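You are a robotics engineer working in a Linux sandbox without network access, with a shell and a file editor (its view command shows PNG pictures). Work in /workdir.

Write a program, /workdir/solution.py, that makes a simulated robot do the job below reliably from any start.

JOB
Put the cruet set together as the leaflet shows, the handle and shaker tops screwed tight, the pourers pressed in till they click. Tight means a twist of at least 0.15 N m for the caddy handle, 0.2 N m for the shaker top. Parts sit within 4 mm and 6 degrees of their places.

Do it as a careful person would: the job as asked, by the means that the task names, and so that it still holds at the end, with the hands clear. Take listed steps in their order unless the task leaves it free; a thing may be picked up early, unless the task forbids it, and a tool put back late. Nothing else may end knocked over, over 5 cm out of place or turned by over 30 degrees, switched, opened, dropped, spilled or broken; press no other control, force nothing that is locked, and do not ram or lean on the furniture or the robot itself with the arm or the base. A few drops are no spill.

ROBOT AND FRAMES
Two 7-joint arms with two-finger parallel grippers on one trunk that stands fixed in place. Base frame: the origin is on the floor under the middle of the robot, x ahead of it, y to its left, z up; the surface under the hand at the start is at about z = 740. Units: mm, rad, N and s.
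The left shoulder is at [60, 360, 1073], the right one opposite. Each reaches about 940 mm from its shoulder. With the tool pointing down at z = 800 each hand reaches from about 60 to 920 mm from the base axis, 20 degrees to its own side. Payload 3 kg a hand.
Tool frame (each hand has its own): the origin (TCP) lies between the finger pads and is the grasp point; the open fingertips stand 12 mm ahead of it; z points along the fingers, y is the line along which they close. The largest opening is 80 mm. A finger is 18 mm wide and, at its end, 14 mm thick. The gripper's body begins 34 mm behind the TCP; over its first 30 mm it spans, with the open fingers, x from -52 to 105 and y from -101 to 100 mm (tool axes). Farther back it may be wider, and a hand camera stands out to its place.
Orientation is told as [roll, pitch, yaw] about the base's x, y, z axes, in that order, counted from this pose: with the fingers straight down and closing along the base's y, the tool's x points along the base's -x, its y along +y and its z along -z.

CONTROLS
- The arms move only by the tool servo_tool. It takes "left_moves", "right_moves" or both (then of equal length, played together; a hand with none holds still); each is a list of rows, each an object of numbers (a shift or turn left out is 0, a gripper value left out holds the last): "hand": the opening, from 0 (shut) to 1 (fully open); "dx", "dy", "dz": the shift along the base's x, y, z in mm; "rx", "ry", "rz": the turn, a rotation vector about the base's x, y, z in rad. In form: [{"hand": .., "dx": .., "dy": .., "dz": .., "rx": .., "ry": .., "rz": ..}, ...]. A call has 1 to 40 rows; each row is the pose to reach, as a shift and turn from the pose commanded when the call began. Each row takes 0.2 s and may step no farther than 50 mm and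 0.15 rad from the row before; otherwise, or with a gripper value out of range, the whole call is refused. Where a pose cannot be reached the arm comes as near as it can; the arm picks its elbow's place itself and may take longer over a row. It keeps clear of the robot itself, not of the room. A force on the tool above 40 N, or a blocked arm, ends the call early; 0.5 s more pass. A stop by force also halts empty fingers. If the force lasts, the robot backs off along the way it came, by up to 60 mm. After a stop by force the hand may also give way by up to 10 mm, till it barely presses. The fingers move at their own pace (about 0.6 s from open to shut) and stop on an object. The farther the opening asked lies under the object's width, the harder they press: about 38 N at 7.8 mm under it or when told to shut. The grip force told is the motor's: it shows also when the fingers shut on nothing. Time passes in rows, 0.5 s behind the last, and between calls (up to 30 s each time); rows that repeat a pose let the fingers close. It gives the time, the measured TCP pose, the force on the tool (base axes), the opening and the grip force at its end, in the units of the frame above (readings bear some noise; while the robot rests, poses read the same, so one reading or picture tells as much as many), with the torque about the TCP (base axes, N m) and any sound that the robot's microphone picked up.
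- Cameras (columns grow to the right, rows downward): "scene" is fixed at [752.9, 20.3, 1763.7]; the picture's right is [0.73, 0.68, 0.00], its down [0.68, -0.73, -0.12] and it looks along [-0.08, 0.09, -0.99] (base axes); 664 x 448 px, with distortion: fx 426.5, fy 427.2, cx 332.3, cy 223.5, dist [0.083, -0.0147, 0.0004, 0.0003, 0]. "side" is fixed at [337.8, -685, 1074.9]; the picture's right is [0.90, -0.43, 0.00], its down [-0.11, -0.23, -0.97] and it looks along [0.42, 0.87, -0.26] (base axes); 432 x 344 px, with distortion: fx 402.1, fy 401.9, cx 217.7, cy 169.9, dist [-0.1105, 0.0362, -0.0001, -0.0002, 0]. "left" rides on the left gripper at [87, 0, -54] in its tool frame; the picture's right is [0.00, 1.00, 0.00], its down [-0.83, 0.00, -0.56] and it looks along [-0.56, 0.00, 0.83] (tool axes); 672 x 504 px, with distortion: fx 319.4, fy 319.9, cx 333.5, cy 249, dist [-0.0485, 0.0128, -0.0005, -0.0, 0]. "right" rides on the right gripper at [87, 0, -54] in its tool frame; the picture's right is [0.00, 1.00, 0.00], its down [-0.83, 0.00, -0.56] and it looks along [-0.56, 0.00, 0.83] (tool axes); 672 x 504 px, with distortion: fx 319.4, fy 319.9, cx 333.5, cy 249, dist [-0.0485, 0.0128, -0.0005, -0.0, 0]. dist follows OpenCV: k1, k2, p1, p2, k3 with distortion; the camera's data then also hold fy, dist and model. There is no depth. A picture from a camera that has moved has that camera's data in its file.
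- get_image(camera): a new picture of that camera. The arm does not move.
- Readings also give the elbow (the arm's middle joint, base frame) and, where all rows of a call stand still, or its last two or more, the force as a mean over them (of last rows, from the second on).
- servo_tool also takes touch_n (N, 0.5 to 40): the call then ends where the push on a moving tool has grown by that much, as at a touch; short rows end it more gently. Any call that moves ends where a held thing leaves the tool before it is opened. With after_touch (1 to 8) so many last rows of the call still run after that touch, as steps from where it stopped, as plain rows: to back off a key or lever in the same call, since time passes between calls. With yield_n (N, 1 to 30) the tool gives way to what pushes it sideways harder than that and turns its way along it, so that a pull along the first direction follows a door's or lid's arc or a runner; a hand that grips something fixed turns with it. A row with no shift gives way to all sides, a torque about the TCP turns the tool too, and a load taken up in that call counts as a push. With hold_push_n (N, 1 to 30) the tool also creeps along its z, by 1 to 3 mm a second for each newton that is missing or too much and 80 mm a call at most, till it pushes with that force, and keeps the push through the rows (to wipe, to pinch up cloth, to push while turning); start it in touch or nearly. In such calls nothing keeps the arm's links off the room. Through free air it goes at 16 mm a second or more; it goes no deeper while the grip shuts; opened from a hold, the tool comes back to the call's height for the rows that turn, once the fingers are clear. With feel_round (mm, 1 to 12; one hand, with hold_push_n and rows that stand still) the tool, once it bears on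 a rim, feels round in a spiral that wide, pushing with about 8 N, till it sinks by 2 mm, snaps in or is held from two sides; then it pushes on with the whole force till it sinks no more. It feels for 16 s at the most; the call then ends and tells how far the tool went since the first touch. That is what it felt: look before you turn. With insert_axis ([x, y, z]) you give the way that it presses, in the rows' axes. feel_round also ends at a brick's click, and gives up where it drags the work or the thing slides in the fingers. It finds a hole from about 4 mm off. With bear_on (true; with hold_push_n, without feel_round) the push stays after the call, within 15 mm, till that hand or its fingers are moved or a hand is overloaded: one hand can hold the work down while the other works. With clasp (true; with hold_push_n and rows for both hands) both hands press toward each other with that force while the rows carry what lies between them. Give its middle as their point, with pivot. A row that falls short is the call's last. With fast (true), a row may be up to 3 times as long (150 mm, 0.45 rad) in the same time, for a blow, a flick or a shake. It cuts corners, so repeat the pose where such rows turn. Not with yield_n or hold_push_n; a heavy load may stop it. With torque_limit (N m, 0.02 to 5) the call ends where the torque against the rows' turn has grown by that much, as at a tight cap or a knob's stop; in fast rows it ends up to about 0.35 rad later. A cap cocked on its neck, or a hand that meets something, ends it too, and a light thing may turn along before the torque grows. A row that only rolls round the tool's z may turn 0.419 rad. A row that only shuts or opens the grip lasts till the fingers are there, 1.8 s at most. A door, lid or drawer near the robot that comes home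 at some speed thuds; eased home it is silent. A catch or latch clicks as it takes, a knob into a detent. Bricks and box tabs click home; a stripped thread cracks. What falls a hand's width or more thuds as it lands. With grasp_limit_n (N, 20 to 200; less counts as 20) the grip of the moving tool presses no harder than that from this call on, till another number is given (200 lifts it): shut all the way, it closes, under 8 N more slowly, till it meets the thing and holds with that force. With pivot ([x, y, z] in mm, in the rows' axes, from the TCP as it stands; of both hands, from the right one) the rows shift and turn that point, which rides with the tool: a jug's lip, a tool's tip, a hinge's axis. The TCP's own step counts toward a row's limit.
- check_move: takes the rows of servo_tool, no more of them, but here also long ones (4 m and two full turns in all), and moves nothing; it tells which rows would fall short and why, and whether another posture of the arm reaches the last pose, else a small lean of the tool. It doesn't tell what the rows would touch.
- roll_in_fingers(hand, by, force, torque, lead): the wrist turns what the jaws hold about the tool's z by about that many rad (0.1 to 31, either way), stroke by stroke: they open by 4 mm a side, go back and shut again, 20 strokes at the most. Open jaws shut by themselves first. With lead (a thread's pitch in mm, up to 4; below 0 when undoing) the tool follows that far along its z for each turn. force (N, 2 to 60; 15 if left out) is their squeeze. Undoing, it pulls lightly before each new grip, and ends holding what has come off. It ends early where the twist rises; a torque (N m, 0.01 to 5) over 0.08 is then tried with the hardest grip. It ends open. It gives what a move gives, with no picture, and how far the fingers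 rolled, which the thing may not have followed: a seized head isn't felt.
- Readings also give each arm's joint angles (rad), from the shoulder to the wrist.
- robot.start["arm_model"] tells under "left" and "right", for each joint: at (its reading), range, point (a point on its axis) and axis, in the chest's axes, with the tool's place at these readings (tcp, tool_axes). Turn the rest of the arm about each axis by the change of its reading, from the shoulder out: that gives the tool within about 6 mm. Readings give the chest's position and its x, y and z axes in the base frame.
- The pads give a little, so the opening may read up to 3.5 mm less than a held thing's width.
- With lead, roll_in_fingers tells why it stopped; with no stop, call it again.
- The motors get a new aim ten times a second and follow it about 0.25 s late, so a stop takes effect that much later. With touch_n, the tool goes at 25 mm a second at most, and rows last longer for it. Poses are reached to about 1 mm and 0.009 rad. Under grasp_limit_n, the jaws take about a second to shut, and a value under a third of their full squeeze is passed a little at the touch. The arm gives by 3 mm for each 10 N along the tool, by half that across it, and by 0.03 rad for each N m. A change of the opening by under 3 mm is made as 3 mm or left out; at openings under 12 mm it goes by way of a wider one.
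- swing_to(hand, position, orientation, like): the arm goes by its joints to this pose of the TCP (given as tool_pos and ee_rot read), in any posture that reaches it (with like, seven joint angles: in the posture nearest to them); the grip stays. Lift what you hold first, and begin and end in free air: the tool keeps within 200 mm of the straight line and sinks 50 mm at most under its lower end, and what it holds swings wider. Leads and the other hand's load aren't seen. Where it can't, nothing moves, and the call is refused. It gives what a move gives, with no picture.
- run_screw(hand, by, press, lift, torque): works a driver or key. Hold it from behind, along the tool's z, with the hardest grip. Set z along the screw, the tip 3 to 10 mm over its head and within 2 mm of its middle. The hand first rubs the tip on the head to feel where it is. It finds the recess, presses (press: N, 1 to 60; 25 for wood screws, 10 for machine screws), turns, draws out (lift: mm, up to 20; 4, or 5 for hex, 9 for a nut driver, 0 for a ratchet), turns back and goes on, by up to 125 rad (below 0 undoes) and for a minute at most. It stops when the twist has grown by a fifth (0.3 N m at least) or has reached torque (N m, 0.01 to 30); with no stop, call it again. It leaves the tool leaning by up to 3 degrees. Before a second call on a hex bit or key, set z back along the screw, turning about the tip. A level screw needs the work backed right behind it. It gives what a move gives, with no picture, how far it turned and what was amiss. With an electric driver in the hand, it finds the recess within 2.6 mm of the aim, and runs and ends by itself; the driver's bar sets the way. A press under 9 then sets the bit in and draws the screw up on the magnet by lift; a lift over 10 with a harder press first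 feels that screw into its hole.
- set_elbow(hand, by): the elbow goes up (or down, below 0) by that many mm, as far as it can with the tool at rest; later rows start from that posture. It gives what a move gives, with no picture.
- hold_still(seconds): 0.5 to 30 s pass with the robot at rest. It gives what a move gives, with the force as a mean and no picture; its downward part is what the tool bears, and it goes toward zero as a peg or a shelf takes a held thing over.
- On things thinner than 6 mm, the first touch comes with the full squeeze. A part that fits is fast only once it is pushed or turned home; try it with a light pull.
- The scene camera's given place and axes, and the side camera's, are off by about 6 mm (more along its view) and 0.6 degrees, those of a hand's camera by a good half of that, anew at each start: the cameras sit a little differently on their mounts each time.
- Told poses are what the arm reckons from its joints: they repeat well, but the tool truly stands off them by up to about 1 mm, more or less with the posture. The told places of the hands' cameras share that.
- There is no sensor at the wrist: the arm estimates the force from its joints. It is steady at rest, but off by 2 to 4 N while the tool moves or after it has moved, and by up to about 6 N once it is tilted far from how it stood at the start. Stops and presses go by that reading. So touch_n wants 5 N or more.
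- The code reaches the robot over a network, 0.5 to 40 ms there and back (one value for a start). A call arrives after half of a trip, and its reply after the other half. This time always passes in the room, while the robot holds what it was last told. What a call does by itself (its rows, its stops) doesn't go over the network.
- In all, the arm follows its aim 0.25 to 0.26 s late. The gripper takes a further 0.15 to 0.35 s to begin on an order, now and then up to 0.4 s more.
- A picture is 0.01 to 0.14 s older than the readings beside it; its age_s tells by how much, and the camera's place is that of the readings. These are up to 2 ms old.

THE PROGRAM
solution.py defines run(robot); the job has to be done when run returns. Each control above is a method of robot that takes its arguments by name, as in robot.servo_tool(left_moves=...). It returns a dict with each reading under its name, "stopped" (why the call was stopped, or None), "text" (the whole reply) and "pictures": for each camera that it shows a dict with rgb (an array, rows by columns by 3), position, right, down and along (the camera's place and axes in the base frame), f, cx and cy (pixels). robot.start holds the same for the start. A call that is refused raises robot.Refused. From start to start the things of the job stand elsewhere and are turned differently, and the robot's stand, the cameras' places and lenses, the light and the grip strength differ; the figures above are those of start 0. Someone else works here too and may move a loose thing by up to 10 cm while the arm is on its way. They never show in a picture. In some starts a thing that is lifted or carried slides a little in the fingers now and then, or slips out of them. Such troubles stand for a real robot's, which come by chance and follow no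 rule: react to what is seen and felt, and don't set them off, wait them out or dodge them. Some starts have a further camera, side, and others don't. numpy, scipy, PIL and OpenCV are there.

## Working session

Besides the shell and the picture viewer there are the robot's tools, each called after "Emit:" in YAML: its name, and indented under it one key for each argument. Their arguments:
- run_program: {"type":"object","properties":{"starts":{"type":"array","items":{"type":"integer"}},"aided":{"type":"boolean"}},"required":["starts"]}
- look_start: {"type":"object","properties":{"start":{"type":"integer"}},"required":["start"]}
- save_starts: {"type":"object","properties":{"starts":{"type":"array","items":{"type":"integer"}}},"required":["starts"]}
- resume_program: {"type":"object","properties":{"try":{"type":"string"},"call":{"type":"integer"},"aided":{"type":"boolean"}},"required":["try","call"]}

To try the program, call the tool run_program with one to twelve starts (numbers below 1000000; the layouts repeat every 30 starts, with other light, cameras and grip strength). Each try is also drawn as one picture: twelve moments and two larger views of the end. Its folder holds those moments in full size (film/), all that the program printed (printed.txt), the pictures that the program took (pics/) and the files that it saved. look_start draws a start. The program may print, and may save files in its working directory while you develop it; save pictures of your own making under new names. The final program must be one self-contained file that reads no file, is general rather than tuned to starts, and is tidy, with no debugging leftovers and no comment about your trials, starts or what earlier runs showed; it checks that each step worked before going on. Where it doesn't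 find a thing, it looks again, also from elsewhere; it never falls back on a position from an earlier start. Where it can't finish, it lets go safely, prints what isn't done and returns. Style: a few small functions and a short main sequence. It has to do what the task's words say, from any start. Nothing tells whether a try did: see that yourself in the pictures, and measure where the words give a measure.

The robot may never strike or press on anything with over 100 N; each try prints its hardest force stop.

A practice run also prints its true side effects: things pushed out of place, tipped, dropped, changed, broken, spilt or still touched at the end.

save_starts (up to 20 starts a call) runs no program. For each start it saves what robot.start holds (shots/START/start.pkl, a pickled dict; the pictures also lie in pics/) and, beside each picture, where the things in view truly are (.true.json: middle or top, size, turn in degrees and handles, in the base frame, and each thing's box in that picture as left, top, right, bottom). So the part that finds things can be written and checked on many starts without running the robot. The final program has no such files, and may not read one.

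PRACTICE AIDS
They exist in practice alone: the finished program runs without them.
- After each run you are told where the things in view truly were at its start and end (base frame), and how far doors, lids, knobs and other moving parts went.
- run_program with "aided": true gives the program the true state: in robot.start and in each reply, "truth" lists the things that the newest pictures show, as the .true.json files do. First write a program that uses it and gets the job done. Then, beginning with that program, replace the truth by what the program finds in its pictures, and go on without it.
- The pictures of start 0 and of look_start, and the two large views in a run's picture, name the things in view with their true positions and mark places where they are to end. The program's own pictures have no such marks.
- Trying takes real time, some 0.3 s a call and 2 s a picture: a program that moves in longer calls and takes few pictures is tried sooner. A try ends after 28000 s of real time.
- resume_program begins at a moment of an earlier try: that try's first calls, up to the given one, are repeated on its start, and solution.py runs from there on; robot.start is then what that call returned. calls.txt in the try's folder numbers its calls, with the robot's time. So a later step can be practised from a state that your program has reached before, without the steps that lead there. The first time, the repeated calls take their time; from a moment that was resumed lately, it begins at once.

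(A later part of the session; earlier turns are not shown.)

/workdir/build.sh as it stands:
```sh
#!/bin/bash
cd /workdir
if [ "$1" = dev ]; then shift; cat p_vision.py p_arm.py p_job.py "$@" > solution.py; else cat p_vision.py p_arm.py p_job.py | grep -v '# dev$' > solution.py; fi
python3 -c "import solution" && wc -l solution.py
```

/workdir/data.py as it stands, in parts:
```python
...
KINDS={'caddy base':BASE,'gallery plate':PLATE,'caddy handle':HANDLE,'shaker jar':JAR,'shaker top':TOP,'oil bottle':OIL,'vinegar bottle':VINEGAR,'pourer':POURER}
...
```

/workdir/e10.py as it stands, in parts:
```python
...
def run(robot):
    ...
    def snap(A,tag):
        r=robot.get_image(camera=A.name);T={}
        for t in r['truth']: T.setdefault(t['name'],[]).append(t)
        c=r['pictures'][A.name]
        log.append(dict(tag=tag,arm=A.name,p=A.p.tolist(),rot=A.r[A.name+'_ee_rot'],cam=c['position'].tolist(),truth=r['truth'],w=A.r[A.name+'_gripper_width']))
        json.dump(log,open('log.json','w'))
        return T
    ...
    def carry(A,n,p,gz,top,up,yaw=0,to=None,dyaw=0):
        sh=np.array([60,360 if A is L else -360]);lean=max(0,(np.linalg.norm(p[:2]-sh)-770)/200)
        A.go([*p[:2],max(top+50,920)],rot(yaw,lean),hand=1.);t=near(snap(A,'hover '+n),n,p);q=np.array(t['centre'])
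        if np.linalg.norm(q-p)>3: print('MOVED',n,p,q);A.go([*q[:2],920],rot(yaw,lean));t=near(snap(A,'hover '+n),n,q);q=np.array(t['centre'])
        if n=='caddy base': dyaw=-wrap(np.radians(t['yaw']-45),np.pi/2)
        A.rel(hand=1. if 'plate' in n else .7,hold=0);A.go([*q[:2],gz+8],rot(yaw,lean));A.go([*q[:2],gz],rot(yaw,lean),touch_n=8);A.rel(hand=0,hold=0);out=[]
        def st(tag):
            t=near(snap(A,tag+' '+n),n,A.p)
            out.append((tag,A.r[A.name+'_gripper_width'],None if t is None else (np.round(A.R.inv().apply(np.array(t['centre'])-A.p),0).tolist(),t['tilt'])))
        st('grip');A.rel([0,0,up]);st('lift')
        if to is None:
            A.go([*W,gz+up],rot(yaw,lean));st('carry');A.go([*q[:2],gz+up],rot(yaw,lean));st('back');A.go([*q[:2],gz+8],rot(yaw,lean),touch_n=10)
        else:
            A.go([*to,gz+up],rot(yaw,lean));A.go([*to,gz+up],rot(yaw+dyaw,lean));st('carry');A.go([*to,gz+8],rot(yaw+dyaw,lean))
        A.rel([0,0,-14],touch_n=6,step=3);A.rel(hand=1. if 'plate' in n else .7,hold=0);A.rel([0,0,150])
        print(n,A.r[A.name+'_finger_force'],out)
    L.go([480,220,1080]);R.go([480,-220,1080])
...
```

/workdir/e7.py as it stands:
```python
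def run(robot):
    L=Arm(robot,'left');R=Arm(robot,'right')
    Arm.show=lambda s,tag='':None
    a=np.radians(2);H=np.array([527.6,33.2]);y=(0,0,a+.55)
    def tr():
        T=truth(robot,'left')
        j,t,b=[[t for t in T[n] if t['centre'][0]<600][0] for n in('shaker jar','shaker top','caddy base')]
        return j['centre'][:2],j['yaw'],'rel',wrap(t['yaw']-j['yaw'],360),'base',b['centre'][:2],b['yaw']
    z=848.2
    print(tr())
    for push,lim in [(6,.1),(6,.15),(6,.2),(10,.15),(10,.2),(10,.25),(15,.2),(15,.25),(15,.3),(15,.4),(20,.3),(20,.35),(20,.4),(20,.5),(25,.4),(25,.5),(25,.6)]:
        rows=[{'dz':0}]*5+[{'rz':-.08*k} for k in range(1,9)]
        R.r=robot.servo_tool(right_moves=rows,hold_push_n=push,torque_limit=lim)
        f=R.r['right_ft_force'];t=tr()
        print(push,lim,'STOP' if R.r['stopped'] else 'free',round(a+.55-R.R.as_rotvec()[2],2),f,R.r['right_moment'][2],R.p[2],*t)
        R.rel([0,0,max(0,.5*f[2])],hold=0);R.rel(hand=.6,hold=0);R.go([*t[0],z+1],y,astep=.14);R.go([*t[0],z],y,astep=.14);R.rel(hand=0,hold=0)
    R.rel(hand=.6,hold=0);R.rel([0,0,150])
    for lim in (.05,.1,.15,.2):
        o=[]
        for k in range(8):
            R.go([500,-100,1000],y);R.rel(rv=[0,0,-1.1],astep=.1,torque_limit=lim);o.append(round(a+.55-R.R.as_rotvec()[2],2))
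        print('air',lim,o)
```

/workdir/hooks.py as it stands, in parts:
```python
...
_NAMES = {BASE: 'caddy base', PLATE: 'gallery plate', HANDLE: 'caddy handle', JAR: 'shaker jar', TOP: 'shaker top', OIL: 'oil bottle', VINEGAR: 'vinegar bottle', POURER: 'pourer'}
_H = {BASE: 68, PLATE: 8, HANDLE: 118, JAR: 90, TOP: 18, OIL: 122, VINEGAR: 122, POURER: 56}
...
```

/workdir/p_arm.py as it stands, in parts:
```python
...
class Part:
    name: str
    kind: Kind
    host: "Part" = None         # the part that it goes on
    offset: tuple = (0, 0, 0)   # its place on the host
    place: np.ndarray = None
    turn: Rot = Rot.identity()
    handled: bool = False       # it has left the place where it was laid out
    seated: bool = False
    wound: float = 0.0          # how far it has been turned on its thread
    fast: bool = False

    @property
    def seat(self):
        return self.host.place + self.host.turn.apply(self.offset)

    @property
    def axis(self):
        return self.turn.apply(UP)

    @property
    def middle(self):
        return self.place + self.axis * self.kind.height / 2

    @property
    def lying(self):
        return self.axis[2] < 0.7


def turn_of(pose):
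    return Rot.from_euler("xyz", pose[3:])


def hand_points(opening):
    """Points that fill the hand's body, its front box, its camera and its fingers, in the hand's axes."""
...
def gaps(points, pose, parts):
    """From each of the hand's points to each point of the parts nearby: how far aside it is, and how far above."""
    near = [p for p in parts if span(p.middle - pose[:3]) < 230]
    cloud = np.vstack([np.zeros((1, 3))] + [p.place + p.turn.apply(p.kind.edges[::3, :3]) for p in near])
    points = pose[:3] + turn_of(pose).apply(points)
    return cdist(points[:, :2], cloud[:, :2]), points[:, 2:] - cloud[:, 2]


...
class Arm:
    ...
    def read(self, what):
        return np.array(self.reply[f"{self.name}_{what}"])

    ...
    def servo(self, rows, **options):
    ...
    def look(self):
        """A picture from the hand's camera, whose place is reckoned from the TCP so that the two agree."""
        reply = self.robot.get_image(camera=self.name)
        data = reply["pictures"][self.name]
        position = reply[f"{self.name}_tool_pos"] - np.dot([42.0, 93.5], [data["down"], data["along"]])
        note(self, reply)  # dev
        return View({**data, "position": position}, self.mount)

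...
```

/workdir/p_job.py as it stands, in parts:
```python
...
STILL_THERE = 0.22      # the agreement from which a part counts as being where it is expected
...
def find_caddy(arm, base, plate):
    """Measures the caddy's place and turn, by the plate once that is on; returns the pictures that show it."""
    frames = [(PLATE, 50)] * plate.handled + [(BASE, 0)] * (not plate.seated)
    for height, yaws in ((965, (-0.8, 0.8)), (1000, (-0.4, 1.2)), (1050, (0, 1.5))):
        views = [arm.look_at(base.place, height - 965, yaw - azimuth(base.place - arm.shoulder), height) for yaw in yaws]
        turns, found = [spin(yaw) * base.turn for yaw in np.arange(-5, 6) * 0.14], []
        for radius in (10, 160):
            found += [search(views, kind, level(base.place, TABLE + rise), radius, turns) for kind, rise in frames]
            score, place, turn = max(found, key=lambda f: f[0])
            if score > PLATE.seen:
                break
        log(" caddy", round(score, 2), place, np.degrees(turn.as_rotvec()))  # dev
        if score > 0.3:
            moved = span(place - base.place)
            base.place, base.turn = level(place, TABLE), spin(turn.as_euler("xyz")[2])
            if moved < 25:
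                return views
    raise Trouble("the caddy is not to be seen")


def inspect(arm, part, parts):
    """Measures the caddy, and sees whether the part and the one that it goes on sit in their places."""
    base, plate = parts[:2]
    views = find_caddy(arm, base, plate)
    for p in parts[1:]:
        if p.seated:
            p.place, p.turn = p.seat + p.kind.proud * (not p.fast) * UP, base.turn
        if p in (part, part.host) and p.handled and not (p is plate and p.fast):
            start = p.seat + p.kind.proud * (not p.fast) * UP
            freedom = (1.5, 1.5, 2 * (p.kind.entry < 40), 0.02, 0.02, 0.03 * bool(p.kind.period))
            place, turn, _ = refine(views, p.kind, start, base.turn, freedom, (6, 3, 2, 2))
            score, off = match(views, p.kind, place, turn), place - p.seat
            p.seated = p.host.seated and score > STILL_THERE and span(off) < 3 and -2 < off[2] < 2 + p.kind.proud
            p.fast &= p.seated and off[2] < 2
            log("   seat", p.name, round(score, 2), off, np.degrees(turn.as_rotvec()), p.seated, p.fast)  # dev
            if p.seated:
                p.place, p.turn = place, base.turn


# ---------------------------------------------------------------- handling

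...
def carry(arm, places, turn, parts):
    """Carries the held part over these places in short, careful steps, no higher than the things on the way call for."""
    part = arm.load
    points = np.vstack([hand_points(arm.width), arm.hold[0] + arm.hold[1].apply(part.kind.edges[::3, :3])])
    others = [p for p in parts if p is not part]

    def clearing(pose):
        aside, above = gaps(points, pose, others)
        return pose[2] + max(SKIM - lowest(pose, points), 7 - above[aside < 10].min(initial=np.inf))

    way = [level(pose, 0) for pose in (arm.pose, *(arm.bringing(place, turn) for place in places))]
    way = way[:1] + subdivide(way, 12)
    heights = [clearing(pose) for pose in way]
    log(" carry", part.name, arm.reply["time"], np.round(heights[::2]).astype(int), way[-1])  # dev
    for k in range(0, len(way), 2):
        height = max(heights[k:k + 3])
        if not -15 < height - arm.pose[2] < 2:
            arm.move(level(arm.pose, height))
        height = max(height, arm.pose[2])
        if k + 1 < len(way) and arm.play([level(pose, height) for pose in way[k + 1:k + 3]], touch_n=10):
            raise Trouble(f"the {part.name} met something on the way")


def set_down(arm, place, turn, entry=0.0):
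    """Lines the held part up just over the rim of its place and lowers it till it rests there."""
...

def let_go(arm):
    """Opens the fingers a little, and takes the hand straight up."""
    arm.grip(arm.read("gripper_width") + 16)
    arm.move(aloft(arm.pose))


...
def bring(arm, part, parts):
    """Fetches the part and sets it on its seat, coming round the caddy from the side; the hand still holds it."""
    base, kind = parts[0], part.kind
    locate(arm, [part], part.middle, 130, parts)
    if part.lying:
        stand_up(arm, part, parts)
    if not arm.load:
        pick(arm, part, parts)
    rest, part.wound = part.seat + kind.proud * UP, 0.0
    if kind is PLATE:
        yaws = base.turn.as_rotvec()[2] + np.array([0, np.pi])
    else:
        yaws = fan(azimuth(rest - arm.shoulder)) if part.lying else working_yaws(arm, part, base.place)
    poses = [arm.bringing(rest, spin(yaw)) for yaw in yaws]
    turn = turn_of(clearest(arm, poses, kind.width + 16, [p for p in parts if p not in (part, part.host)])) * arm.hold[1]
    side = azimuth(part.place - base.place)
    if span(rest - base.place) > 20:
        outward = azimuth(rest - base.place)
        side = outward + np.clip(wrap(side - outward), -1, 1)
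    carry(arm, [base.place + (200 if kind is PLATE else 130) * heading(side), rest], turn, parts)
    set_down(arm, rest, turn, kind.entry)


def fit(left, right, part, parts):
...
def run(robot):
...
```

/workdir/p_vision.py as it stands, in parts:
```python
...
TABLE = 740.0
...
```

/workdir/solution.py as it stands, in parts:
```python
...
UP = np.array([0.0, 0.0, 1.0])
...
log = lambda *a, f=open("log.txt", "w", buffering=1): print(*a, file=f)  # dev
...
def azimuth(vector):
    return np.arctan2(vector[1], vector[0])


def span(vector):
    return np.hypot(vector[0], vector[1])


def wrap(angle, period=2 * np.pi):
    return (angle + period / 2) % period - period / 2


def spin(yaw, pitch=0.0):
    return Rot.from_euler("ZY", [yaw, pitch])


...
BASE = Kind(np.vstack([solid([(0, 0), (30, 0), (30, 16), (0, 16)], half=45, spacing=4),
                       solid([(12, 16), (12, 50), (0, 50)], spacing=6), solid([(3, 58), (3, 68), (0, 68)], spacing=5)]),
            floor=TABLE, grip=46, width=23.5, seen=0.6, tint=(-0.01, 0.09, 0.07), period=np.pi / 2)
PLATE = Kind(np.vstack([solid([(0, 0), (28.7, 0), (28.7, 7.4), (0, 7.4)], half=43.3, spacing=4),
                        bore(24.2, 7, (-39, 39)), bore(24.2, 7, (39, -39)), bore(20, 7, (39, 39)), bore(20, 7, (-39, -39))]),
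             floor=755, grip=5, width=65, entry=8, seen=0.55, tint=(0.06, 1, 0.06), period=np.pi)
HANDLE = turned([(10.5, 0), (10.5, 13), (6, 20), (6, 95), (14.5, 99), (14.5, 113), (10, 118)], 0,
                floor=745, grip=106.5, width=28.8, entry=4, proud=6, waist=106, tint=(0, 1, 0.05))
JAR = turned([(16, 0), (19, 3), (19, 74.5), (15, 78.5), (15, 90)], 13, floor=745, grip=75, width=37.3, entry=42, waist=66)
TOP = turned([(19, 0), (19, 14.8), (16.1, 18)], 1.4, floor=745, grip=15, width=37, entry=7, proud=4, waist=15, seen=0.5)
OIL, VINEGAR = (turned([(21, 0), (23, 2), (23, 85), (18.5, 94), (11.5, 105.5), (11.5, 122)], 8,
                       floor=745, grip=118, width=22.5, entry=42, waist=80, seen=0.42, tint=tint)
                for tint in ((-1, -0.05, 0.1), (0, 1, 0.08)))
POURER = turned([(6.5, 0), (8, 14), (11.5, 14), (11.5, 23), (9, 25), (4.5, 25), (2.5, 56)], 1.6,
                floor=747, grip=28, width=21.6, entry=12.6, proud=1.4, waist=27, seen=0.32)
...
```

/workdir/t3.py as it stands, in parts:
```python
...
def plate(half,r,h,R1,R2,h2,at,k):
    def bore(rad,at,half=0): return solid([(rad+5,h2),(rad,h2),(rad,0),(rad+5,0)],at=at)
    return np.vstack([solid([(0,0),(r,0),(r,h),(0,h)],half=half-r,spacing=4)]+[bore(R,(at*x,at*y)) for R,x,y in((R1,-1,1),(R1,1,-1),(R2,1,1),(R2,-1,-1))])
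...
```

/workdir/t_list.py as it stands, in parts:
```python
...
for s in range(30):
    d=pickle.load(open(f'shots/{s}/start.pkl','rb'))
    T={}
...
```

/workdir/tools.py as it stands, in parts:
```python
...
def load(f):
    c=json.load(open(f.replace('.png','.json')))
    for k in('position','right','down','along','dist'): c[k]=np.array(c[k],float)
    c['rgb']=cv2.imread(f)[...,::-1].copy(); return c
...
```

```bash
cd /workdir && python3 - <<'EOF'
s=open('p_job.py').read()
a=s.index('def inspect(');b=s.index('# ---------------------------------------------------------------- handling')
s=s[:a]+'''def sits(views, part):
    """Whether the pictures show the part on its seat. Notes its place if they do."""
    kind = part.kind
    freedom = (1.5, 1.5, 2 * (kind.entry < 40), 0.02, 0.02, 0.03 * bool(kind.period))
    place, turn, _ = refine(views, kind, part.rest, part.host.turn, freedom, (6, 3, 2, 2))
    score, off = match(views, kind, place, turn), place - part.seat
    part.seated = score > (STILL_THERE if part.seated else kind.seen) and span(off) < 4 and -4 < off[2] < 4 + kind.proud
    part.fast &= part.seated and off[2] < 4
    log("   seat", part.name, round(score, 2), off, np.degrees(turn.as_rotvec()), part.seated, part.fast)  # dev
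    if part.seated:
        part.place, part.turn = place, part.host.turn
    return part.seated


def inspect(arm, part, parts):
    """Measures the caddy, and sees whether the part sits on it; if it doesn't, measures the vessel that it goes on."""
    views = find_caddy(arm, *parts[:2])
    for p in parts[1:]:
        if p.seated:
            p.place, p.turn = p.rest, p.host.turn
    if not (part.handled and sits(views, part)) and not part.host.kind.period:
        sits(views, part.host)


'''+s[b:]
s=s.replace('''    rest, part.wound = part.seat + kind.proud * UP, 0.0
''','''    rest, part.wound = part.rest, 0.0
''')
s=s.replace('''    set_down(arm, rest, turn, kind.entry)
''','''    set_down(arm, rest, turn, kind.entry)
    part.seated = True
''')
s=s.replace('''    let_go(arm)
    part.fast = True
''','''    let_go(arm)
    part.seated = part.fast = True
''')
open('p_job.py','w').write(s)
s=open('p_arm.py').read()
s=s.replace('''    @property
    def axis(self):''','''    @property
    def rest(self):
        """Its seat, or just over it as long as it is not fastened."""
        return self.seat + self.kind.proud * (not self.fast) * UP

    @property
    def axis(self):''')
open('p_arm.py','w').write(s)
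EOF
cat > mock.py <<'EOF'
"""kinematic mock: catches python/logic errors and hand collisions"""
import sys,json,pickle,numpy as np
import solution as S
from solution import *
from data import things,KINDS as _K
import glob
s=int(sys.argv[1]);DROPS=dict(a.split('=') for a in sys.argv[2:])
T={}
for f in glob.glob(f'shots/{s}/pics/000_*.true.json'):
    t=json.load(open(f));t=t if isinstance(t,list) else t['things']
    for x in t: T[(x['name'],tuple(np.round(np.array(x['centre'])/20)))]=x
NK={v:k for k,v in S._NAMES.items()}
class O: pass
W=[]
for x in T.values():
    if x['name'] in NK:
        o=O();o.kind=NK[x['name']];o.place=np.array(x['centre'],float)-[0,0,S._H[o.kind]/2];o.place[2]=o.kind.floor;o.turn=spin(np.radians(x['yaw'])*bool(o.kind.period));o.name=x['name'];o.on=False;W.append(o)
assert len(W)==11,len(W)
rng=np.random.default_rng(s)
def mid(o): return o.place+o.turn.apply(UP)*o.kind.height/2
def near(kind,place,turn):
    c=[o for o in W if o.kind is kind and o.turn.apply(UP)@turn.apply(UP)>.95]
    return min(c,key=lambda o:np.linalg.norm(o.place-place)) if c else None
def eq(o,turn):
    if o.kind.period: return spin(turn.as_euler('xyz')[2]+wrap(o.turn.as_euler('xyz')[2]-turn.as_euler('xyz')[2],o.kind.period))
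    a,b=turn.apply(UP),o.turn.apply(UP);return Rot.from_rotvec(np.cross(a,b))*turn
def refine(views,kind,place,turn,*a,**k):
    o=near(kind,place,turn)
    if o is None or np.linalg.norm(o.place-place)>8: return place,turn,np.zeros(6)
    return o.place.copy(),eq(o,turn),np.zeros(6)
def match(views,kind,place,turn):
    o=near(kind,place,turn);return .8 if o and np.linalg.norm(o.place-place)<1 else .05
def agreement(view,kind,places,turn): return -np.linalg.norm(places-near(kind,places.mean(0),turn).place,axis=1)
def search(views,kind,centre,radius,turns,taken=(),step=3):
    for o in W:
        if o.kind is kind and span(mid(o)-centre)<radius+3 and abs(o.place[2]-centre[2])<4 and all(span(mid(o)-t)>22 for t in taken):
            if kind.period: t=min(turns,key=lambda t:abs(wrap(t.as_euler('xyz')[2]-o.turn.as_euler('xyz')[2],kind.period)))
            else: t=max(turns,key=lambda t:t.apply(UP)@o.turn.apply(UP))
            if t.apply(UP)@o.turn.apply(UP)>.95: return .8,o.place.copy(),eq(o,t)
    return .1,centre,turns[0]
class View:
    def __init__(s,data,mount=None): s.data=data
for f in (refine,match,agreement,search,View): setattr(S,f.__name__,f)
S.note=lambda *a:0
def support(o):
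    if o.turn.apply(UP)[2]<.7: return 740+o.kind.girth
    z=740
    for h in W:
        if h is o: continue
        d=span(h.place-o.place)
        if h.kind is BASE and d<3 and o.kind is PLATE: z=790
        if h.kind is BASE and d<3 and o.kind is HANDLE: z=804
        if h.kind is BASE and abs(d-55)<3 and o.kind.entry>40: z=756
        if d<3 and o.kind is TOP and h.kind is JAR: z=839
        if d<3 and o.kind is POURER and h.kind in(OIL,VINEGAR): z=865.4
    return z
class Robot:
    class Refused(Exception): pass
    def __init__(r):
        st=pickle.load(open(f'shots/{s}/start.pkl','rb'));r.t=0;r.calls=0;r.hit=set()
        r.h={n:dict(p=np.array(st[n+'_tool_pos'],float),R=Rot.identity(),w=80.,o=None,n=0,wound=0) for n in('left','right')};r.start=r.reply()
    def reply(r,stopped=None,text=''):
        d=dict(time=round(r.t,1),stopped=stopped,text=text)
        for n,h in r.h.items(): d.update({n+'_tool_pos':h['p'].copy(),n+'_ee_rot':h['R'].as_euler('xyz'),n+'_ft_force':np.zeros(3),n+'_moment':np.zeros(3),n+'_gripper_width':h['w'],n+'_finger_force':0})
        return d
    def get_image(r,camera): d=r.reply();d['pictures']={camera:dict(down=UP,along=UP)};return d
    def check(r,n):
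        h=r.h[n];P=h['p']+h['R'].apply(hand_points(h['w']))
        if P[:,2].min()<740: r.hit.add((n,'table',round(r.t)))
        for o in W:
            if span(mid(o)-h['p'])<220 and o is not h['o'] and o.kind.profile is not None:
                q=o.turn.inv().apply(P-o.place);g=np.interp(q[:,2],o.kind.profile[:,1],o.kind.profile[:,0],-9,-9)
                if (span(q.T)<g-1.5).any(): r.hit.add((n,o.name,round(r.t)))
        a=azimuth(h['p']-[60,360*(1 if n=='left' else -1),0])-h['R'].as_euler('xyz')[2];a=wrap(a+.8)-.8
        if not -3.6<a<2.05: r.hit.add((n,'wrist',round(r.t)))
    def servo_tool(r,left_moves=None,right_moves=None,touch_n=None,hold_push_n=None,torque_limit=None):
        n='left' if left_moves else 'right';rows=left_moves or right_moves;h=r.h[n];p0,R0=h['p'].copy(),h['R'];r.calls+=1
        assert 1<=len(rows)<=40,len(rows)
        for row in rows:
            p=p0+[row.get(k,0) for k in('dx','dy','dz')];R=Rot.from_rotvec([row.get(k,0) for k in('rx','ry','rz')])*R0
            assert np.linalg.norm(p-h['p'])<=50 and (R*h['R'].inv()).magnitude()<=.15,(row,np.linalg.norm(p-h['p']),(R*h['R'].inv()).magnitude())
            r.t+=max(.2,np.linalg.norm(p-h['p'])/25*bool(touch_n));dz=p[2]-h['p'][2];h['p'],h['R']=p,R;o=h['o']
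            if 'hand' in row:
                assert 0<=row['hand']<=1;h['w'],h['o']=80*row['hand'],None;r.t+=1
                if not row['hand']:
                    for o in W:
                        ly=o.turn.apply(UP)[2]<.7;g=o.place+o.turn.apply(UP)*(o.kind.waist if ly else o.kind.grip)
                        if np.linalg.norm(g-p)<10: h.update(w=2*o.kind.girth-1 if ly else o.kind.width,o=o,hold=(R.inv().apply(o.place-p),R.inv()*o.turn),n=0)
            elif o:
                o.place,o.turn=p+R.apply(h['hold'][0]),R*h['hold'][1]
                z=support(o)
                if dz<0 and o.place[2]<z:
                    h['p'][2]+=z-o.place[2];o.place[2]=z;r.t+=.5
                    return r.reply('touch' if touch_n else None,'heard: snap' if touch_n and touch_n>20 else '')
                if touch_n==10: h['n']+=1
                if h['n']==9 and o.name in DROPS:
                    how=DROPS.pop(o.name);print('DROP',o.name,how)
                    if how=='catch': h['w']-=7;h['hold']=(h['hold'][0]-[0,0,10],h['hold'][1]);return r.reply()
                    h['o'],h['w']=None,0
                    o.turn=spin(rng.uniform(-3,3),np.pi/2) if how=='lie' else spin(o.turn.as_euler('xyz')[2]);o.place[2]=support(o);return r.reply('left the tool')
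            r.check(n)
        r.t+=.5
        return r.reply('torque' if torque_limit==.3 else None)
rb=Robot();S.run(rb)
print('time',rb.t,'calls',rb.calls,'hits',sorted(rb.hit,key=lambda h:h[2])[:12])
b=[o for o in W if o.kind is BASE][0]
print([(o.name[:6],*np.round(o.place-b.place).astype(int).tolist()) for o in W])
EOF
./build.sh dev hooks.py && time python3 mock.py 0
```

```text
983 solution.py
Trouble: the handle does not sit in its place
Trouble: the handle does not sit in its place
Trouble: the handle does not sit in its place
Trouble: the handle does not sit in its place
Trouble: the handle does not sit in its place
Trouble: the handle does not sit in its place
Trouble: the handle does not sit in its place
Trouble: the handle does not sit in its place
Trouble: the handle does not sit in its place
Trouble: the handle does not sit in its place
Trouble: the handle does not sit in its place
Trouble: the handle does not sit in its place
Not done: handle, first jar, second jar, top of the first jar, top of the second jar, oil bottle, vinegar bottle, pourer of the oil bottle, pourer of the vinegar bottle
time 1057.1001300505325 calls 497 hits []
[('caddy ', 0, 0, 0), ('galler', 0, 0, 50), ('oil bo', 330, -248, 5), ('vinega', 326, -348, 5), ('shaker', 255, -246, 5), ('shaker', 251, -345, 5), ('caddy ', 0, 0, 64), ('pourer', 315, 326, 7), ('pourer', 323, 251, 7), ('shaker', 184, -243, 5), ('shaker', 180, -343, 5)]
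real	0m3.652s
user	0m3.684s
sys	0m0.160s
```

```bash
cd /workdir && python3 - <<'EOF'
s=open('mock.py').read()
s=s.replace("""        r.t+=.5
        return r.reply('torque'""","""        r.t+=.5
        if hold_push_n and h['o']: h['o'].place[2]=798 if h['o'].kind is HANDLE else 835;h['hold']=(h['R'].inv().apply(h['o'].place-h['p']),h['hold'][1])
        return r.reply('torque'""")
open('mock.py','w').write(s)
EOF
python3 mock.py 0; python3 mock.py 1 "caddy base=stand" "gallery plate=stand" "caddy handle=lie" "shaker jar=lie" "shaker top=lie" "oil bottle=lie" "vinegar bottle=catch" "pourer=lie"; ls shots | tr '\n' ' '
```

```text
The cruet set is assembled.
time 1226.0795779072175 calls 604 hits []
[('caddy ', 0, 0, 0), ('galler', 0, 0, 50), ('oil bo', 0, 55, 16), ('vinega', 0, -55, 16), ('shaker', 55, 0, 16), ('shaker', -55, 0, 16), ('caddy ', 0, 0, 58), ('pourer', 0, -55, 125), ('pourer', 0, 55, 125), ('shaker', 55, 0, 95), ('shaker', -55, 0, 95)]
DROP caddy base stand
Trouble: the base slipped in the fingers
DROP gallery plate stand
Trouble: the gallery plate slipped in the fingers
DROP caddy handle lie
Trouble: the handle slipped in the fingers
0 1 10 11 12 13 14 15 16 17 18 19 2 20 21 22 23 24 25 26 27 28 29 3 4 5 6 7 8 9 Traceback (most recent call last):
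  File "/workdir/mock.py", line 105, in <module>
    rb=Robot();S.run(rb)
               ~~~~~^^^^
  File "/workdir/solution.py", line 938, in run
    fit(left, right, part, parts)
    ~~~^^^^^^^^^^^^^^^^^^^^^^^^^^
  File "/workdir/solution.py", line 909, in fit
    bring(arm, part, parts)
    ~~~~~^^^^^^^^^^^^^^^^^^
  File "/workdir/solution.py", line 878, in bring
    locate(arm, [part], part.middle, 130, parts)
    ~~~~~~^^^^^^^^^^^^^^^^^^^^^^^^^^^^^^^^^^^^^^
  File "/workdir/solution.py", line 973, in g
    try: return f(*a, **k)
                ~^^^^^^^^^
  File "/workdir/solution.py", line 538, in locate
    if sighted(views, part, *area, postures(part, parts), others):
                                   ~~~~~~~~^^^^^^^^^^^^^
  File "/workdir/solution.py", line 507, in postures
    on_plate = [TABLE + 58] * parts[1].seated
               ~~~~~~~~~~~~~^~~~~~~~~~~~~~~~~
TypeError: can't multiply sequence by non-int of type 'numpy.bool'
```

```bash
cd /workdir && python3 - <<'EOF'
s=open('p_job.py').read()
s=s.replace("on_plate = [TABLE + 58] * parts[1].seated","on_plate = [TABLE + 58] if parts[1].seated else []")
s=s.replace("""    frames = [(PLATE, 50)] * plate.handled + [(BASE, 0)] * (not plate.seated)
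""","""    frames = [(PLATE, 50)] * plate.handled + [(BASE, 0)] * (not plate.fast)
""")
open('p_job.py','w').write(s)
EOF
./build.sh dev hooks.py; for s in 1 2 3; do python3 mock.py $s "caddy base=stand" "gallery plate=stand" "caddy handle=lie" "shaker jar=lie" "shaker top=lie" "oil bottle=lie" "vinegar bottle=catch" "pourer=lie" | grep -v DROP; done
```

```text
983 solution.py
Trouble: the base slipped in the fingers
Trouble: the gallery plate slipped in the fingers
Trouble: the handle slipped in the fingers
Trouble: the first jar slipped in the fingers
Trouble: the top of the first jar slipped in the fingers
Trouble: the oil bottle slipped in the fingers
Trouble: the vinegar bottle slipped in the fingers
Trouble: the pourer of the oil bottle slipped in the fingers
The cruet set is assembled.
time 1876.32582598459 calls 945 hits [('right', 'shaker top', 941)]
[('caddy ', 0, 0, 0), ('galler', 0, 0, 50), ('oil bo', 0, 55, 16), ('vinega', 0, -55, 16), ('shaker', 55, 0, 16), ('shaker', -55, 0, 16), ('caddy ', 0, 0, 58), ('pourer', 0, -55, 125), ('pourer', 0, 55, 125), ('shaker', 55, 0, 95), ('shaker', -55, 0, 95)]
Trouble: the base slipped in the fingers
Trouble: the gallery plate slipped in the fingers
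Trouble: the left hand fell short
Trouble: the left hand fell short
Trouble: the left hand fell short
Trouble: the left hand fell short
Trouble: the left hand fell short
Trouble: the left hand fell short
Trouble: the left hand fell short
Trouble: the left hand fell short
Trouble: the left hand fell short
Trouble: the left hand fell short
Not done: gallery plate, handle, first jar, second jar, top of the first jar, top of the second jar, oil bottle, vinegar bottle, pourer of the oil bottle, pourer of the vinegar bottle
time 842.5638308745299 calls 463 hits []
[('caddy ', 0, 0, 0), ('galler', -10, 230, 0), ('oil bo', 334, -212, 5), ('vinega', 325, -312, 5), ('shaker', 259, -206, 5), ('shaker', 250, -304, 5), ('caddy ', 351, 148, 5), ('pourer', 314, 294, 7), ('pourer', 333, 222, 7), ('shaker', 188, -200, 5), ('shaker', 180, -298, 5)]
Trouble: the base slipped in the fingers
Trouble: the gallery plate slipped in the fingers
Trouble: the left hand fell short
Trouble: the left hand fell short
Trouble: the left hand fell short
Trouble: the left hand fell short
Trouble: the left hand fell short
Trouble: the left hand fell short
Trouble: the left hand fell short
Trouble: the left hand fell short
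Trouble: the left hand fell short
Trouble: the left hand fell short
Not done: gallery plate, handle, first jar, second jar, top of the first jar, top of the second jar, oil bottle, vinegar bottle, pourer of the oil bottle, pourer of the vinegar bottle
time 853.2562070014956 calls 467 hits []
[('caddy ', 0, 0, 0), ('galler', -10, 230, 0), ('oil bo', 328, -230, 5), ('vinega', 326, -330, 5), ('shaker', 253, -228, 5), ('shaker', 251, -328, 5), ('caddy ', 311, 138, 5), ('pourer', 322, 290, 7), ('pourer', 317, 214, 7), ('shaker', 182, -226, 5), ('shaker', 180, -326, 5)]
```

```bash
cd /workdir && grep -v "pic\|measure\|T " log.txt | cut -c1-260 | sed -n '14,50p'
```

```text
 sighted oil bottle 6 0.8 [ 717. -224.  745.] [0. 0. 1.]
 sighted vinegar bottle 6 0.8 [ 715. -324.  745.] [0. 0. 1.]
 sighted first jar 130 0.8 [ 642. -222.  745.] [0. 0. 1.]
 sighted second jar 130 0.8 [ 640. -322.  745.] [0. 0. 1.]
 sighted base 6 0.8 [556. -14. 740.] [0. 0. 1.]
 grasp base 56.8 [556. -14. 786.   0.   0.   0.] 23.5 0
 carry base 56.8 [814 814 814 814 814 814 814 814] [389.     5.5    0.     0.     0.    -0.14]
   stop 63.9 [452.09   1.95 814.     0.     0.    -0.11] [0. 0. 0.] left the tool []
TROUBLE the base slipped in the fingers
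 sighted base 130 0.8 [452.09   1.95 740.  ] [0. 0. 1.]
 grasp base 88.9 [452.09   1.95 786.     0.     0.     0.  ] 23.5 0
 carry base 88.9 [814 814 814 814] [389.     5.5    0.     0.     0.    -0.03]
   slid [0. 0. 0.]
   stop 96.5 [389.     5.5  786.     0.     0.    -0.03] [0. 0. 0.] touch []
 set_down base 96.5 True [0. 0. 0.]
 calibrate left [389.    5.5 740. ] [0.8 0.8 0.8 0.8] [0. 0. 0. 0. 0. 0.]
 calibrate right [389.    5.5 740. ] [0.8 0.8 0.8 0.8] [0. 0. 0. 0. 0. 0.]
===== gallery plate 120.2
 caddy 0.8 [389.    5.5 740. ] [  0.   0. -45.]
 sighted gallery plate 6 0.8 [600. 257. 755.] [0. 0. 1.]
 sighted pourer of the oil bottle 6 0.8 [706. 220. 747.] [0. 0. 1.]
 sighted pourer of the vinegar bottle 6 0.8 [711. 295. 747.] [0. 0. 1.]
 grasp gallery plate 170.2 [600.   257.   760.     0.     0.     2.29] 65 0
 carry gallery plate 170.2 [780 780 780 780 780 780 780 780 780 780 780 780 780 780 820 802 818 781] [389.    5.5   0.    0.    0.    0. ]
   stop 175.6 [558.77 207.86 780.     0.     0.     1.14] [0. 0. 0.] left the tool []
TROUBLE the gallery plate slipped in the fingers
===== gallery plate 179.0
 caddy 0.8 [389.    5.5 740. ] [  0.   0. -45.]
   seat gallery plate 0.05 [0. 0. 0.] [  0.   0. -45.] False False
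 sighted gallery plate 130 0.8 [558.77 207.86 740.  ] [0. 0. 1.]
 grasp gallery plate 209.4 [558.77 207.86 753.5    0.     0.     1.14] 65 0
 carry gallery plate 209.4 [782 782 782 782 782 782 782 782 782 782 828 828 810 782] [389.    5.5   0.    0.    0.    0. ]
   miss [389.    5.5 803.5   0.    0.    0. ] [389.    5.5 781.5   0.    0.    0. ] 
TROUBLE the left hand fell short
 carry gallery plate 230.1 [782 828 827 828 828 782 782 782 782 782 782] [379.  235.5   0.    0.    0.    0. ]
   stop 249.8 [379.  235.5 753.5   0.    0.    0. ] [0. 0. 0.] touch []
===== gallery plate 253.2
```

```bash
cd /workdir && python3 - <<'EOF'
s=open('p_vision.py').read()
s=s.replace('''    @property
    def height(self):
        return self.edges[:, 2].max()

    @property
    def girth(self):
        return span(self.edges.T).max()
''','''    def __post_init__(self):
        self.height, self.girth = self.edges[:, 2].max(), span(self.edges.T).max()
        filled = np.vstack([self.edges[:, :3] * (k, k, 1) for k in np.linspace(1, 0, 8)])
        self.bulk = filled[np.unique(np.round(filled / 8), axis=0, return_index=True)[1]]
''')
open('p_vision.py','w').write(s)
s=open('p_arm.py').read()
s=s.replace("p.turn.apply(p.kind.edges[::3, :3])","p.turn.apply(p.kind.bulk)")
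open('p_arm.py','w').write(s)
s=open('p_job.py').read()
s=s.replace("apply(part.kind.edges[::3, :3])","apply(part.kind.bulk)")
open('p_job.py','w').write(s)
EOF
./build.sh dev hooks.py; python3 -c "
from solution import *
for k in (BASE,PLATE,HANDLE,JAR,TOP,OIL,POURER): print(len(k.edges),len(k.bulk),k.height,k.bulk[:,2].min(),k.bulk[:,2].max(),k.girth)
print(len(hand_points(40)))"; for s in 1 2 3; do python3 mock.py $s "caddy base=stand" "gallery plate=stand" "caddy handle=lie" "shaker jar=lie" "shaker top=lie" "oil bottle=lie" "vinegar bottle=catch" "pourer=lie" | grep -v "DROP\|slipped\|^\[("; done;  grep  "carry\|grasp\|TROU" log.txt | cut -c1-250
```

```text
980 solution.py
488 627 68.0 0.0 68.0 93.5959463917291
552 634 7.4 0.0 7.4 89.93544725075502
1084 180 118.0 0.0 118.0 14.500000000000002
924 296 90.0 0.0 90.0 19.000000000000004
268 75 18.0 0.0 18.0 19.000000000000004
1252 508 122.0 0.0 122.0 23.000000000000004
588 44 56.0 0.0 56.0 11.5
775
The cruet set is assembled.
time 1877.383005055282 calls 946 hits [('right', 'shaker top', 941)]
Trouble: the first jar is not to be seen
Trouble: the first jar is not to be seen
Trouble: the first jar is not to be seen
Trouble: the first jar is not to be seen
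Trouble: the first jar is not to be seen
Trouble: the first jar is not to be seen
Trouble: the first jar is not to be seen
Trouble: the first jar is not to be seen
Not done: first jar, second jar, top of the first jar, top of the second jar, oil bottle, vinegar bottle, pourer of the oil bottle, pourer of the vinegar bottle
time 879.9150571897733 calls 392 hits []
Trouble: the top of the first jar is not to be seen
The cruet set is assembled.
time 1888.2755768256475 calls 956 hits []
 grasp base 56.8 [556. -14. 786.   0.   0.   0.] 23.5 0
 carry base 56.8 [814 814 814 814 814 814 814 814] [389.     5.5    0.     0.     0.    -0.14]
TROUBLE the base slipped in the fingers
 grasp base 88.9 [452.09   1.95 786.     0.     0.     0.  ] 23.5 0
 carry base 88.9 [814 814 814 814] [389.     5.5    0.     0.     0.    -0.03]
 grasp gallery plate 170.2 [600.   257.   760.     0.     0.     2.29] 65 0
 carry gallery plate 170.2 [780 780 780 780 780 780 780 780 780 780 780 780 780 780 820 820 820 820] [389.    5.5   0.    0.    0.    0. ]
TROUBLE the gallery plate slipped in the fingers
 grasp gallery plate 209.4 [558.77 207.86 753.5    0.     0.     1.14] 65 0
 carry gallery plate 209.4 [782 782 782 782 782 782 782 782 782 808 828 828 828 828] [389.    5.5   0.    0.    0.    0. ]
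 grasp handle 262.4 [700.  143.  851.5   0.    0.    0. ] 28.8 0
 carry handle 262.4 [874 874 874 874 874 874 874 874 874 874 874 911 911 911 922] [389.    5.5   0.    0.    0.    1.5]
TROUBLE the handle slipped in the fingers
 grasp handle 301.8 [519.92  35.92 754.5    0.     0.     0.66] 28.000000000000004 0
 carry handle 301.8 [782 782 782 782 782 782 782 782 782 782 782 782] [396.09 279.28   0.     0.     0.    -1.94]
 grasp handle 349.0 [396.09 279.28 759.5    0.     0.7    1.2 ] 28.000000000000004 0
 carry handle 349.0 [788 808 831 850 864 873 875] [377.18 230.84   0.    -0.    -0.87   1.2 ]
 grasp handle 385.6 [379.  235.5 846.5   0.    0.    0. ] 28.8 0
 carry handle 385.6 [874 874 874 874 874 874 874 911 911 911 910 922] [389.    5.5   0.    0.    0.    1.5]
 grasp first jar 654.7 [ 642. -222.  820.    0.    0.    0.] 37.3 0
 carry first jar 654.7 [843 843 843 843 843 843 843 843 843 843 889 884 884 879] [444.15   5.5    0.     0.     0.     0.55]
TROUBLE the first jar slipped in the fingers
 grasp first jar 692.3 [ 563.28 -217.71  759.      0.      0.      1.56] 37 0
 carry first jar 692.3 [789 788 787 787 787 787 787 787 787 787 787 787] [ 370.79 -205.17    0.      0.      0.     -1.17]
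TROUBLE the first jar slipped in the fingers
 grasp first jar 729.5 [ 563.28 -217.71  759.      0.      0.      1.56] 37.00000000000001 0
 carry first jar 729.5 [789 788 787 787 787 787 787 787 787 787 787 787] [ 370.79 -205.17    0.      0.      0.     -1.17]
 grasp first jar 773.1 [ 370.79 -205.17  764.      0.      0.7     1.97] 37.00000000000001 0
 carry first jar 773.1 [792 806 818 827 834 837 836] [ 380.95 -229.1     0.     -0.     -0.87    1.97]
 grasp first jar 811.8 [ 379.  -224.5  815.     0.     0.     0. ] 37.3 0
 carry first jar 811.8 [843 843 843 843 843 843 843 884 889 889 889 884] [444.15   5.5    0.     0.     0.     0.55]
 grasp second jar 870.8 [ 640. -322.  820.    0.    0.    0.] 37.3 0
 carry second jar 870.8 [843 843 843 843 843 843 843 843 843 843 843 843 843 843 843 843 843 843 875 879 879 879] [333.85   5.5    0.     0.     0.     3.69]
TROUBLE the top of the first jar is not to be seen
 grasp top of the first jar 979.2 [ 481.44 -206.38  759.      0.      0.      1.81] 37.00000000000001 0
 carry top of the first jar 979.2 [787 787 787 787 787] [ 376.65 -218.98    0.      0.      0.      1.97]
 grasp top of the first jar 1017.3 [ 376.65 -218.98  764.     -0.      0.7     1.97] 37.00000000000001 0
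 carry top of the first jar 1017.3 [792 795 796 796 794 791 808 821 821 821 868 868] [447.71   1.98   0.    -0.    -0.87   2.36]
 grasp top of the first jar 1055.3 [444.15   5.5  854.     0.     0.     0.55] 37 0
 grasp top of the second jar 1195.4 [ 569. -321.  760.   -0.    0.    0.] 37 0
 carry top of the second jar 1195.4 [783 783 783 783 783 783 783 783 783 783 783 783 783 783 783 783 875 875 875 875] [333.85   5.5    0.     0.     0.     3.69]
 grasp oil bottle 1371.6 [ 717. -224.  863.    0.    0.    0.] 22.5 0
 carry oil bottle 1371.6 [886 886 886 886 886 886 886 886 886 886 886 886 886 886 886 886 886 922 922 922 922] [389.    60.65   0.     0.     0.     1.  ]
TROUBLE the oil bottle slipped in the fingers
 grasp oil bottle 1408.6 [724.01 -99.12 763.     0.     0.     0.49] 45.00000000000001 0
 carry oil bottle 1408.6 [791 791 791 791 791 791 791 791 791 791 791 791 791 791 791 791] [ 371.57 -207.01    0.      0.      0.      1.97]
 grasp oil bottle 1462.5 [ 371.57 -207.01  768.     -0.      0.7     1.97] 45.00000000000001 0
 carry oil bottle 1462.5 [796 813 828 840 849 852 851] [ 380.95 -229.1     0.     -0.     -0.87    1.97]
 grasp oil bottle 1499.7 [ 379.  -224.5  858.     0.     0.     0. ] 22.5 0
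 carry oil bottle 1499.7 [886 886 886 886 886 886 886 922 922 978 978 978 922 886 889 922 922 922 922] [389.    60.65   0.     0.     0.     1.  ]
 grasp vinegar bottle 1570.5 [ 715. -324.  863.    0.    0.    0.] 22.5 0
 carry vinegar bottle 1570.5 [886 886 886 886 886 886 886 886 886 886 886 886 886 886 886 886 922 922 922] [389.   -49.65   0.     0.     0.    -1.  ]
TROUBLE the vinegar bottle slipped in the fingers
 carry vinegar bottle 1577.7 [901 901 901 901 901 901 901 901 901 901 901 901] [ 379.   -224.5     0.      0.      0.     -0.32]
 grasp vinegar bottle 1622.9 [ 379.  -224.5  858.     0.     0.     0. ] 22.5 0
 carry vinegar bottle 1622.9 [886 886 886 886 886 922 922 922 922] [389.   -49.65   0.     0.     0.    -1.  ]
 grasp pourer of the oil bottle 1677.4 [706.  220.  775.    0.    0.    0.4] 21.6 0
 carry pourer of the oil bottle 1677.4 [796 796 796 796 796 796 796 796 796 796 826 826 889 889 897 913 913] [389.    60.65   0.     0.     0.    -0.8 ]
TROUBLE the pourer of the oil bottle slipped in the fingers
 grasp pourer of the oil bottle 1716.0 [599.82 144.53 753.5    0.     0.     0.71] 22.0 0
 carry pourer of the oil bottle 1716.0 [781 781 781 781 781 781 781 781 781 781 781] [378.64 234.57   0.     0.     0.    -1.94]
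 grasp pourer of the oil bottle 1761.5 [378.64 234.57 756.5    0.     0.7    1.2 ] 22.0 0
 carry pourer of the oil bottle 1761.5 [784 785 787 790 793 828 850 818 797 804 821 821 893 912] [385.3   64.02   0.    -0.    -0.87  -0.74]
 grasp pourer of the oil bottle 1800.2 [389.    60.65 893.4   -0.     0.    -0.8 ] 21.6 0
 grasp pourer of the vinegar bottle 1834.3 [711. 295. 775.   0.   0.   0.] 21.6 0
 carry pourer of the vinegar bottle 1834.3 [796 796 796 796 796 796 796 796 796 796 796 796 796 796 796 812 812 870 875 875 875 897 913] [389.   -49.65   0.     0.     0.    -0.8 ]
```

```bash
cd /workdir && cat > mkdrops.py <<'EOF'
import pickle,sys
PLAN=eval(sys.argv[1])
D={}
for s,p in PLAN.items():
    st=pickle.load(open(f'shots/{s}/start.pkl','rb'));D[tuple(int(round(v)) for v in st['left_tool_pos'])]=p
open('drops.py','w').write('''
_PLAN = %r
_play, _count = Arm.play, {}
def _dropping(self, poses, **o):
    key = min(_PLAN, key=lambda k: np.abs(np.array(k) - self.robot.start['left_tool_pos']).max())
    plan = _PLAN[key] if np.abs(np.array(key) - self.robot.start['left_tool_pos']).max() < 1.5 else {}
    if o.get('touch_n') == 10 and self.load and self.load.name in plan:
        n = _count[self.load.name] = _count.get(self.load.name, 0) + 1
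        at, tilt = plan[self.load.name]
        if n == at:
            go = lambda rows: self.robot.servo_tool(**{self.name + '_moves': rows})
            ax = turn_of(self.pose).apply([0, 1, 0]) * tilt
            rows = lambda a: [dict(rx=float(a[0] * k / 5), ry=float(a[1] * k / 5)) for k in range(1, 6)]
            log('DROP', self.load.name, self.pose)
            if tilt: go(rows(ax))
            go([{'hand': min(1.0, float(self.width + 16) / 80)}]); go([{'dz': 25.}, {'dz': 50.}])
            if tilt: go(rows(-ax))
            go([{'hand': 0}])
            return self.servo([{}])
    return _play(self, poses, **o)
Arm.play = _dropping
''' % D)
EOF
python3 mkdrops.py "{16:{'handle':(9,0.4),'pourer of the oil bottle':(9,0.5)},17:{'gallery plate':(7,0),'first jar':(8,-0.6)},18:{'top of the first jar':(6,0),'oil bottle':(11,0.55)},19:{'base':(3,0),'vinegar bottle':(4,-0.55),'pourer of the vinegar bottle':(4,0)}}" && ./build.sh dev hooks.py drops.py && python3 - <<'EOF'
import pickle
for s in (1,2,8,9,10,12,13,15,16,17,18,19): print(s,pickle.load(open(f'/workdir/shots/{s}/start.pkl','rb'))['left_tool_pos'])
EOF
```

```text
1001 solution.py
1 [441.5, 744.2, 1015.0]
2 [579.6, 214.0, 1090.4]
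8 [572.3, 246.3, 1047.5]
9 [349.6, 663.5, 1012.7]
10 [440.4, 744.6, 992.3]
12 [573.1, 307.8, 1087.4]
13 [620.2, 208.3, 1041.2]
15 [559.3, 229.2, 1005.8]
16 [469.4, 220.6, 1006.8]
17 [535.1, 214.0, 1089.5]
18 [458.5, 296.7, 1087.5]
19 [642.5, 219.3, 1086.5]
```

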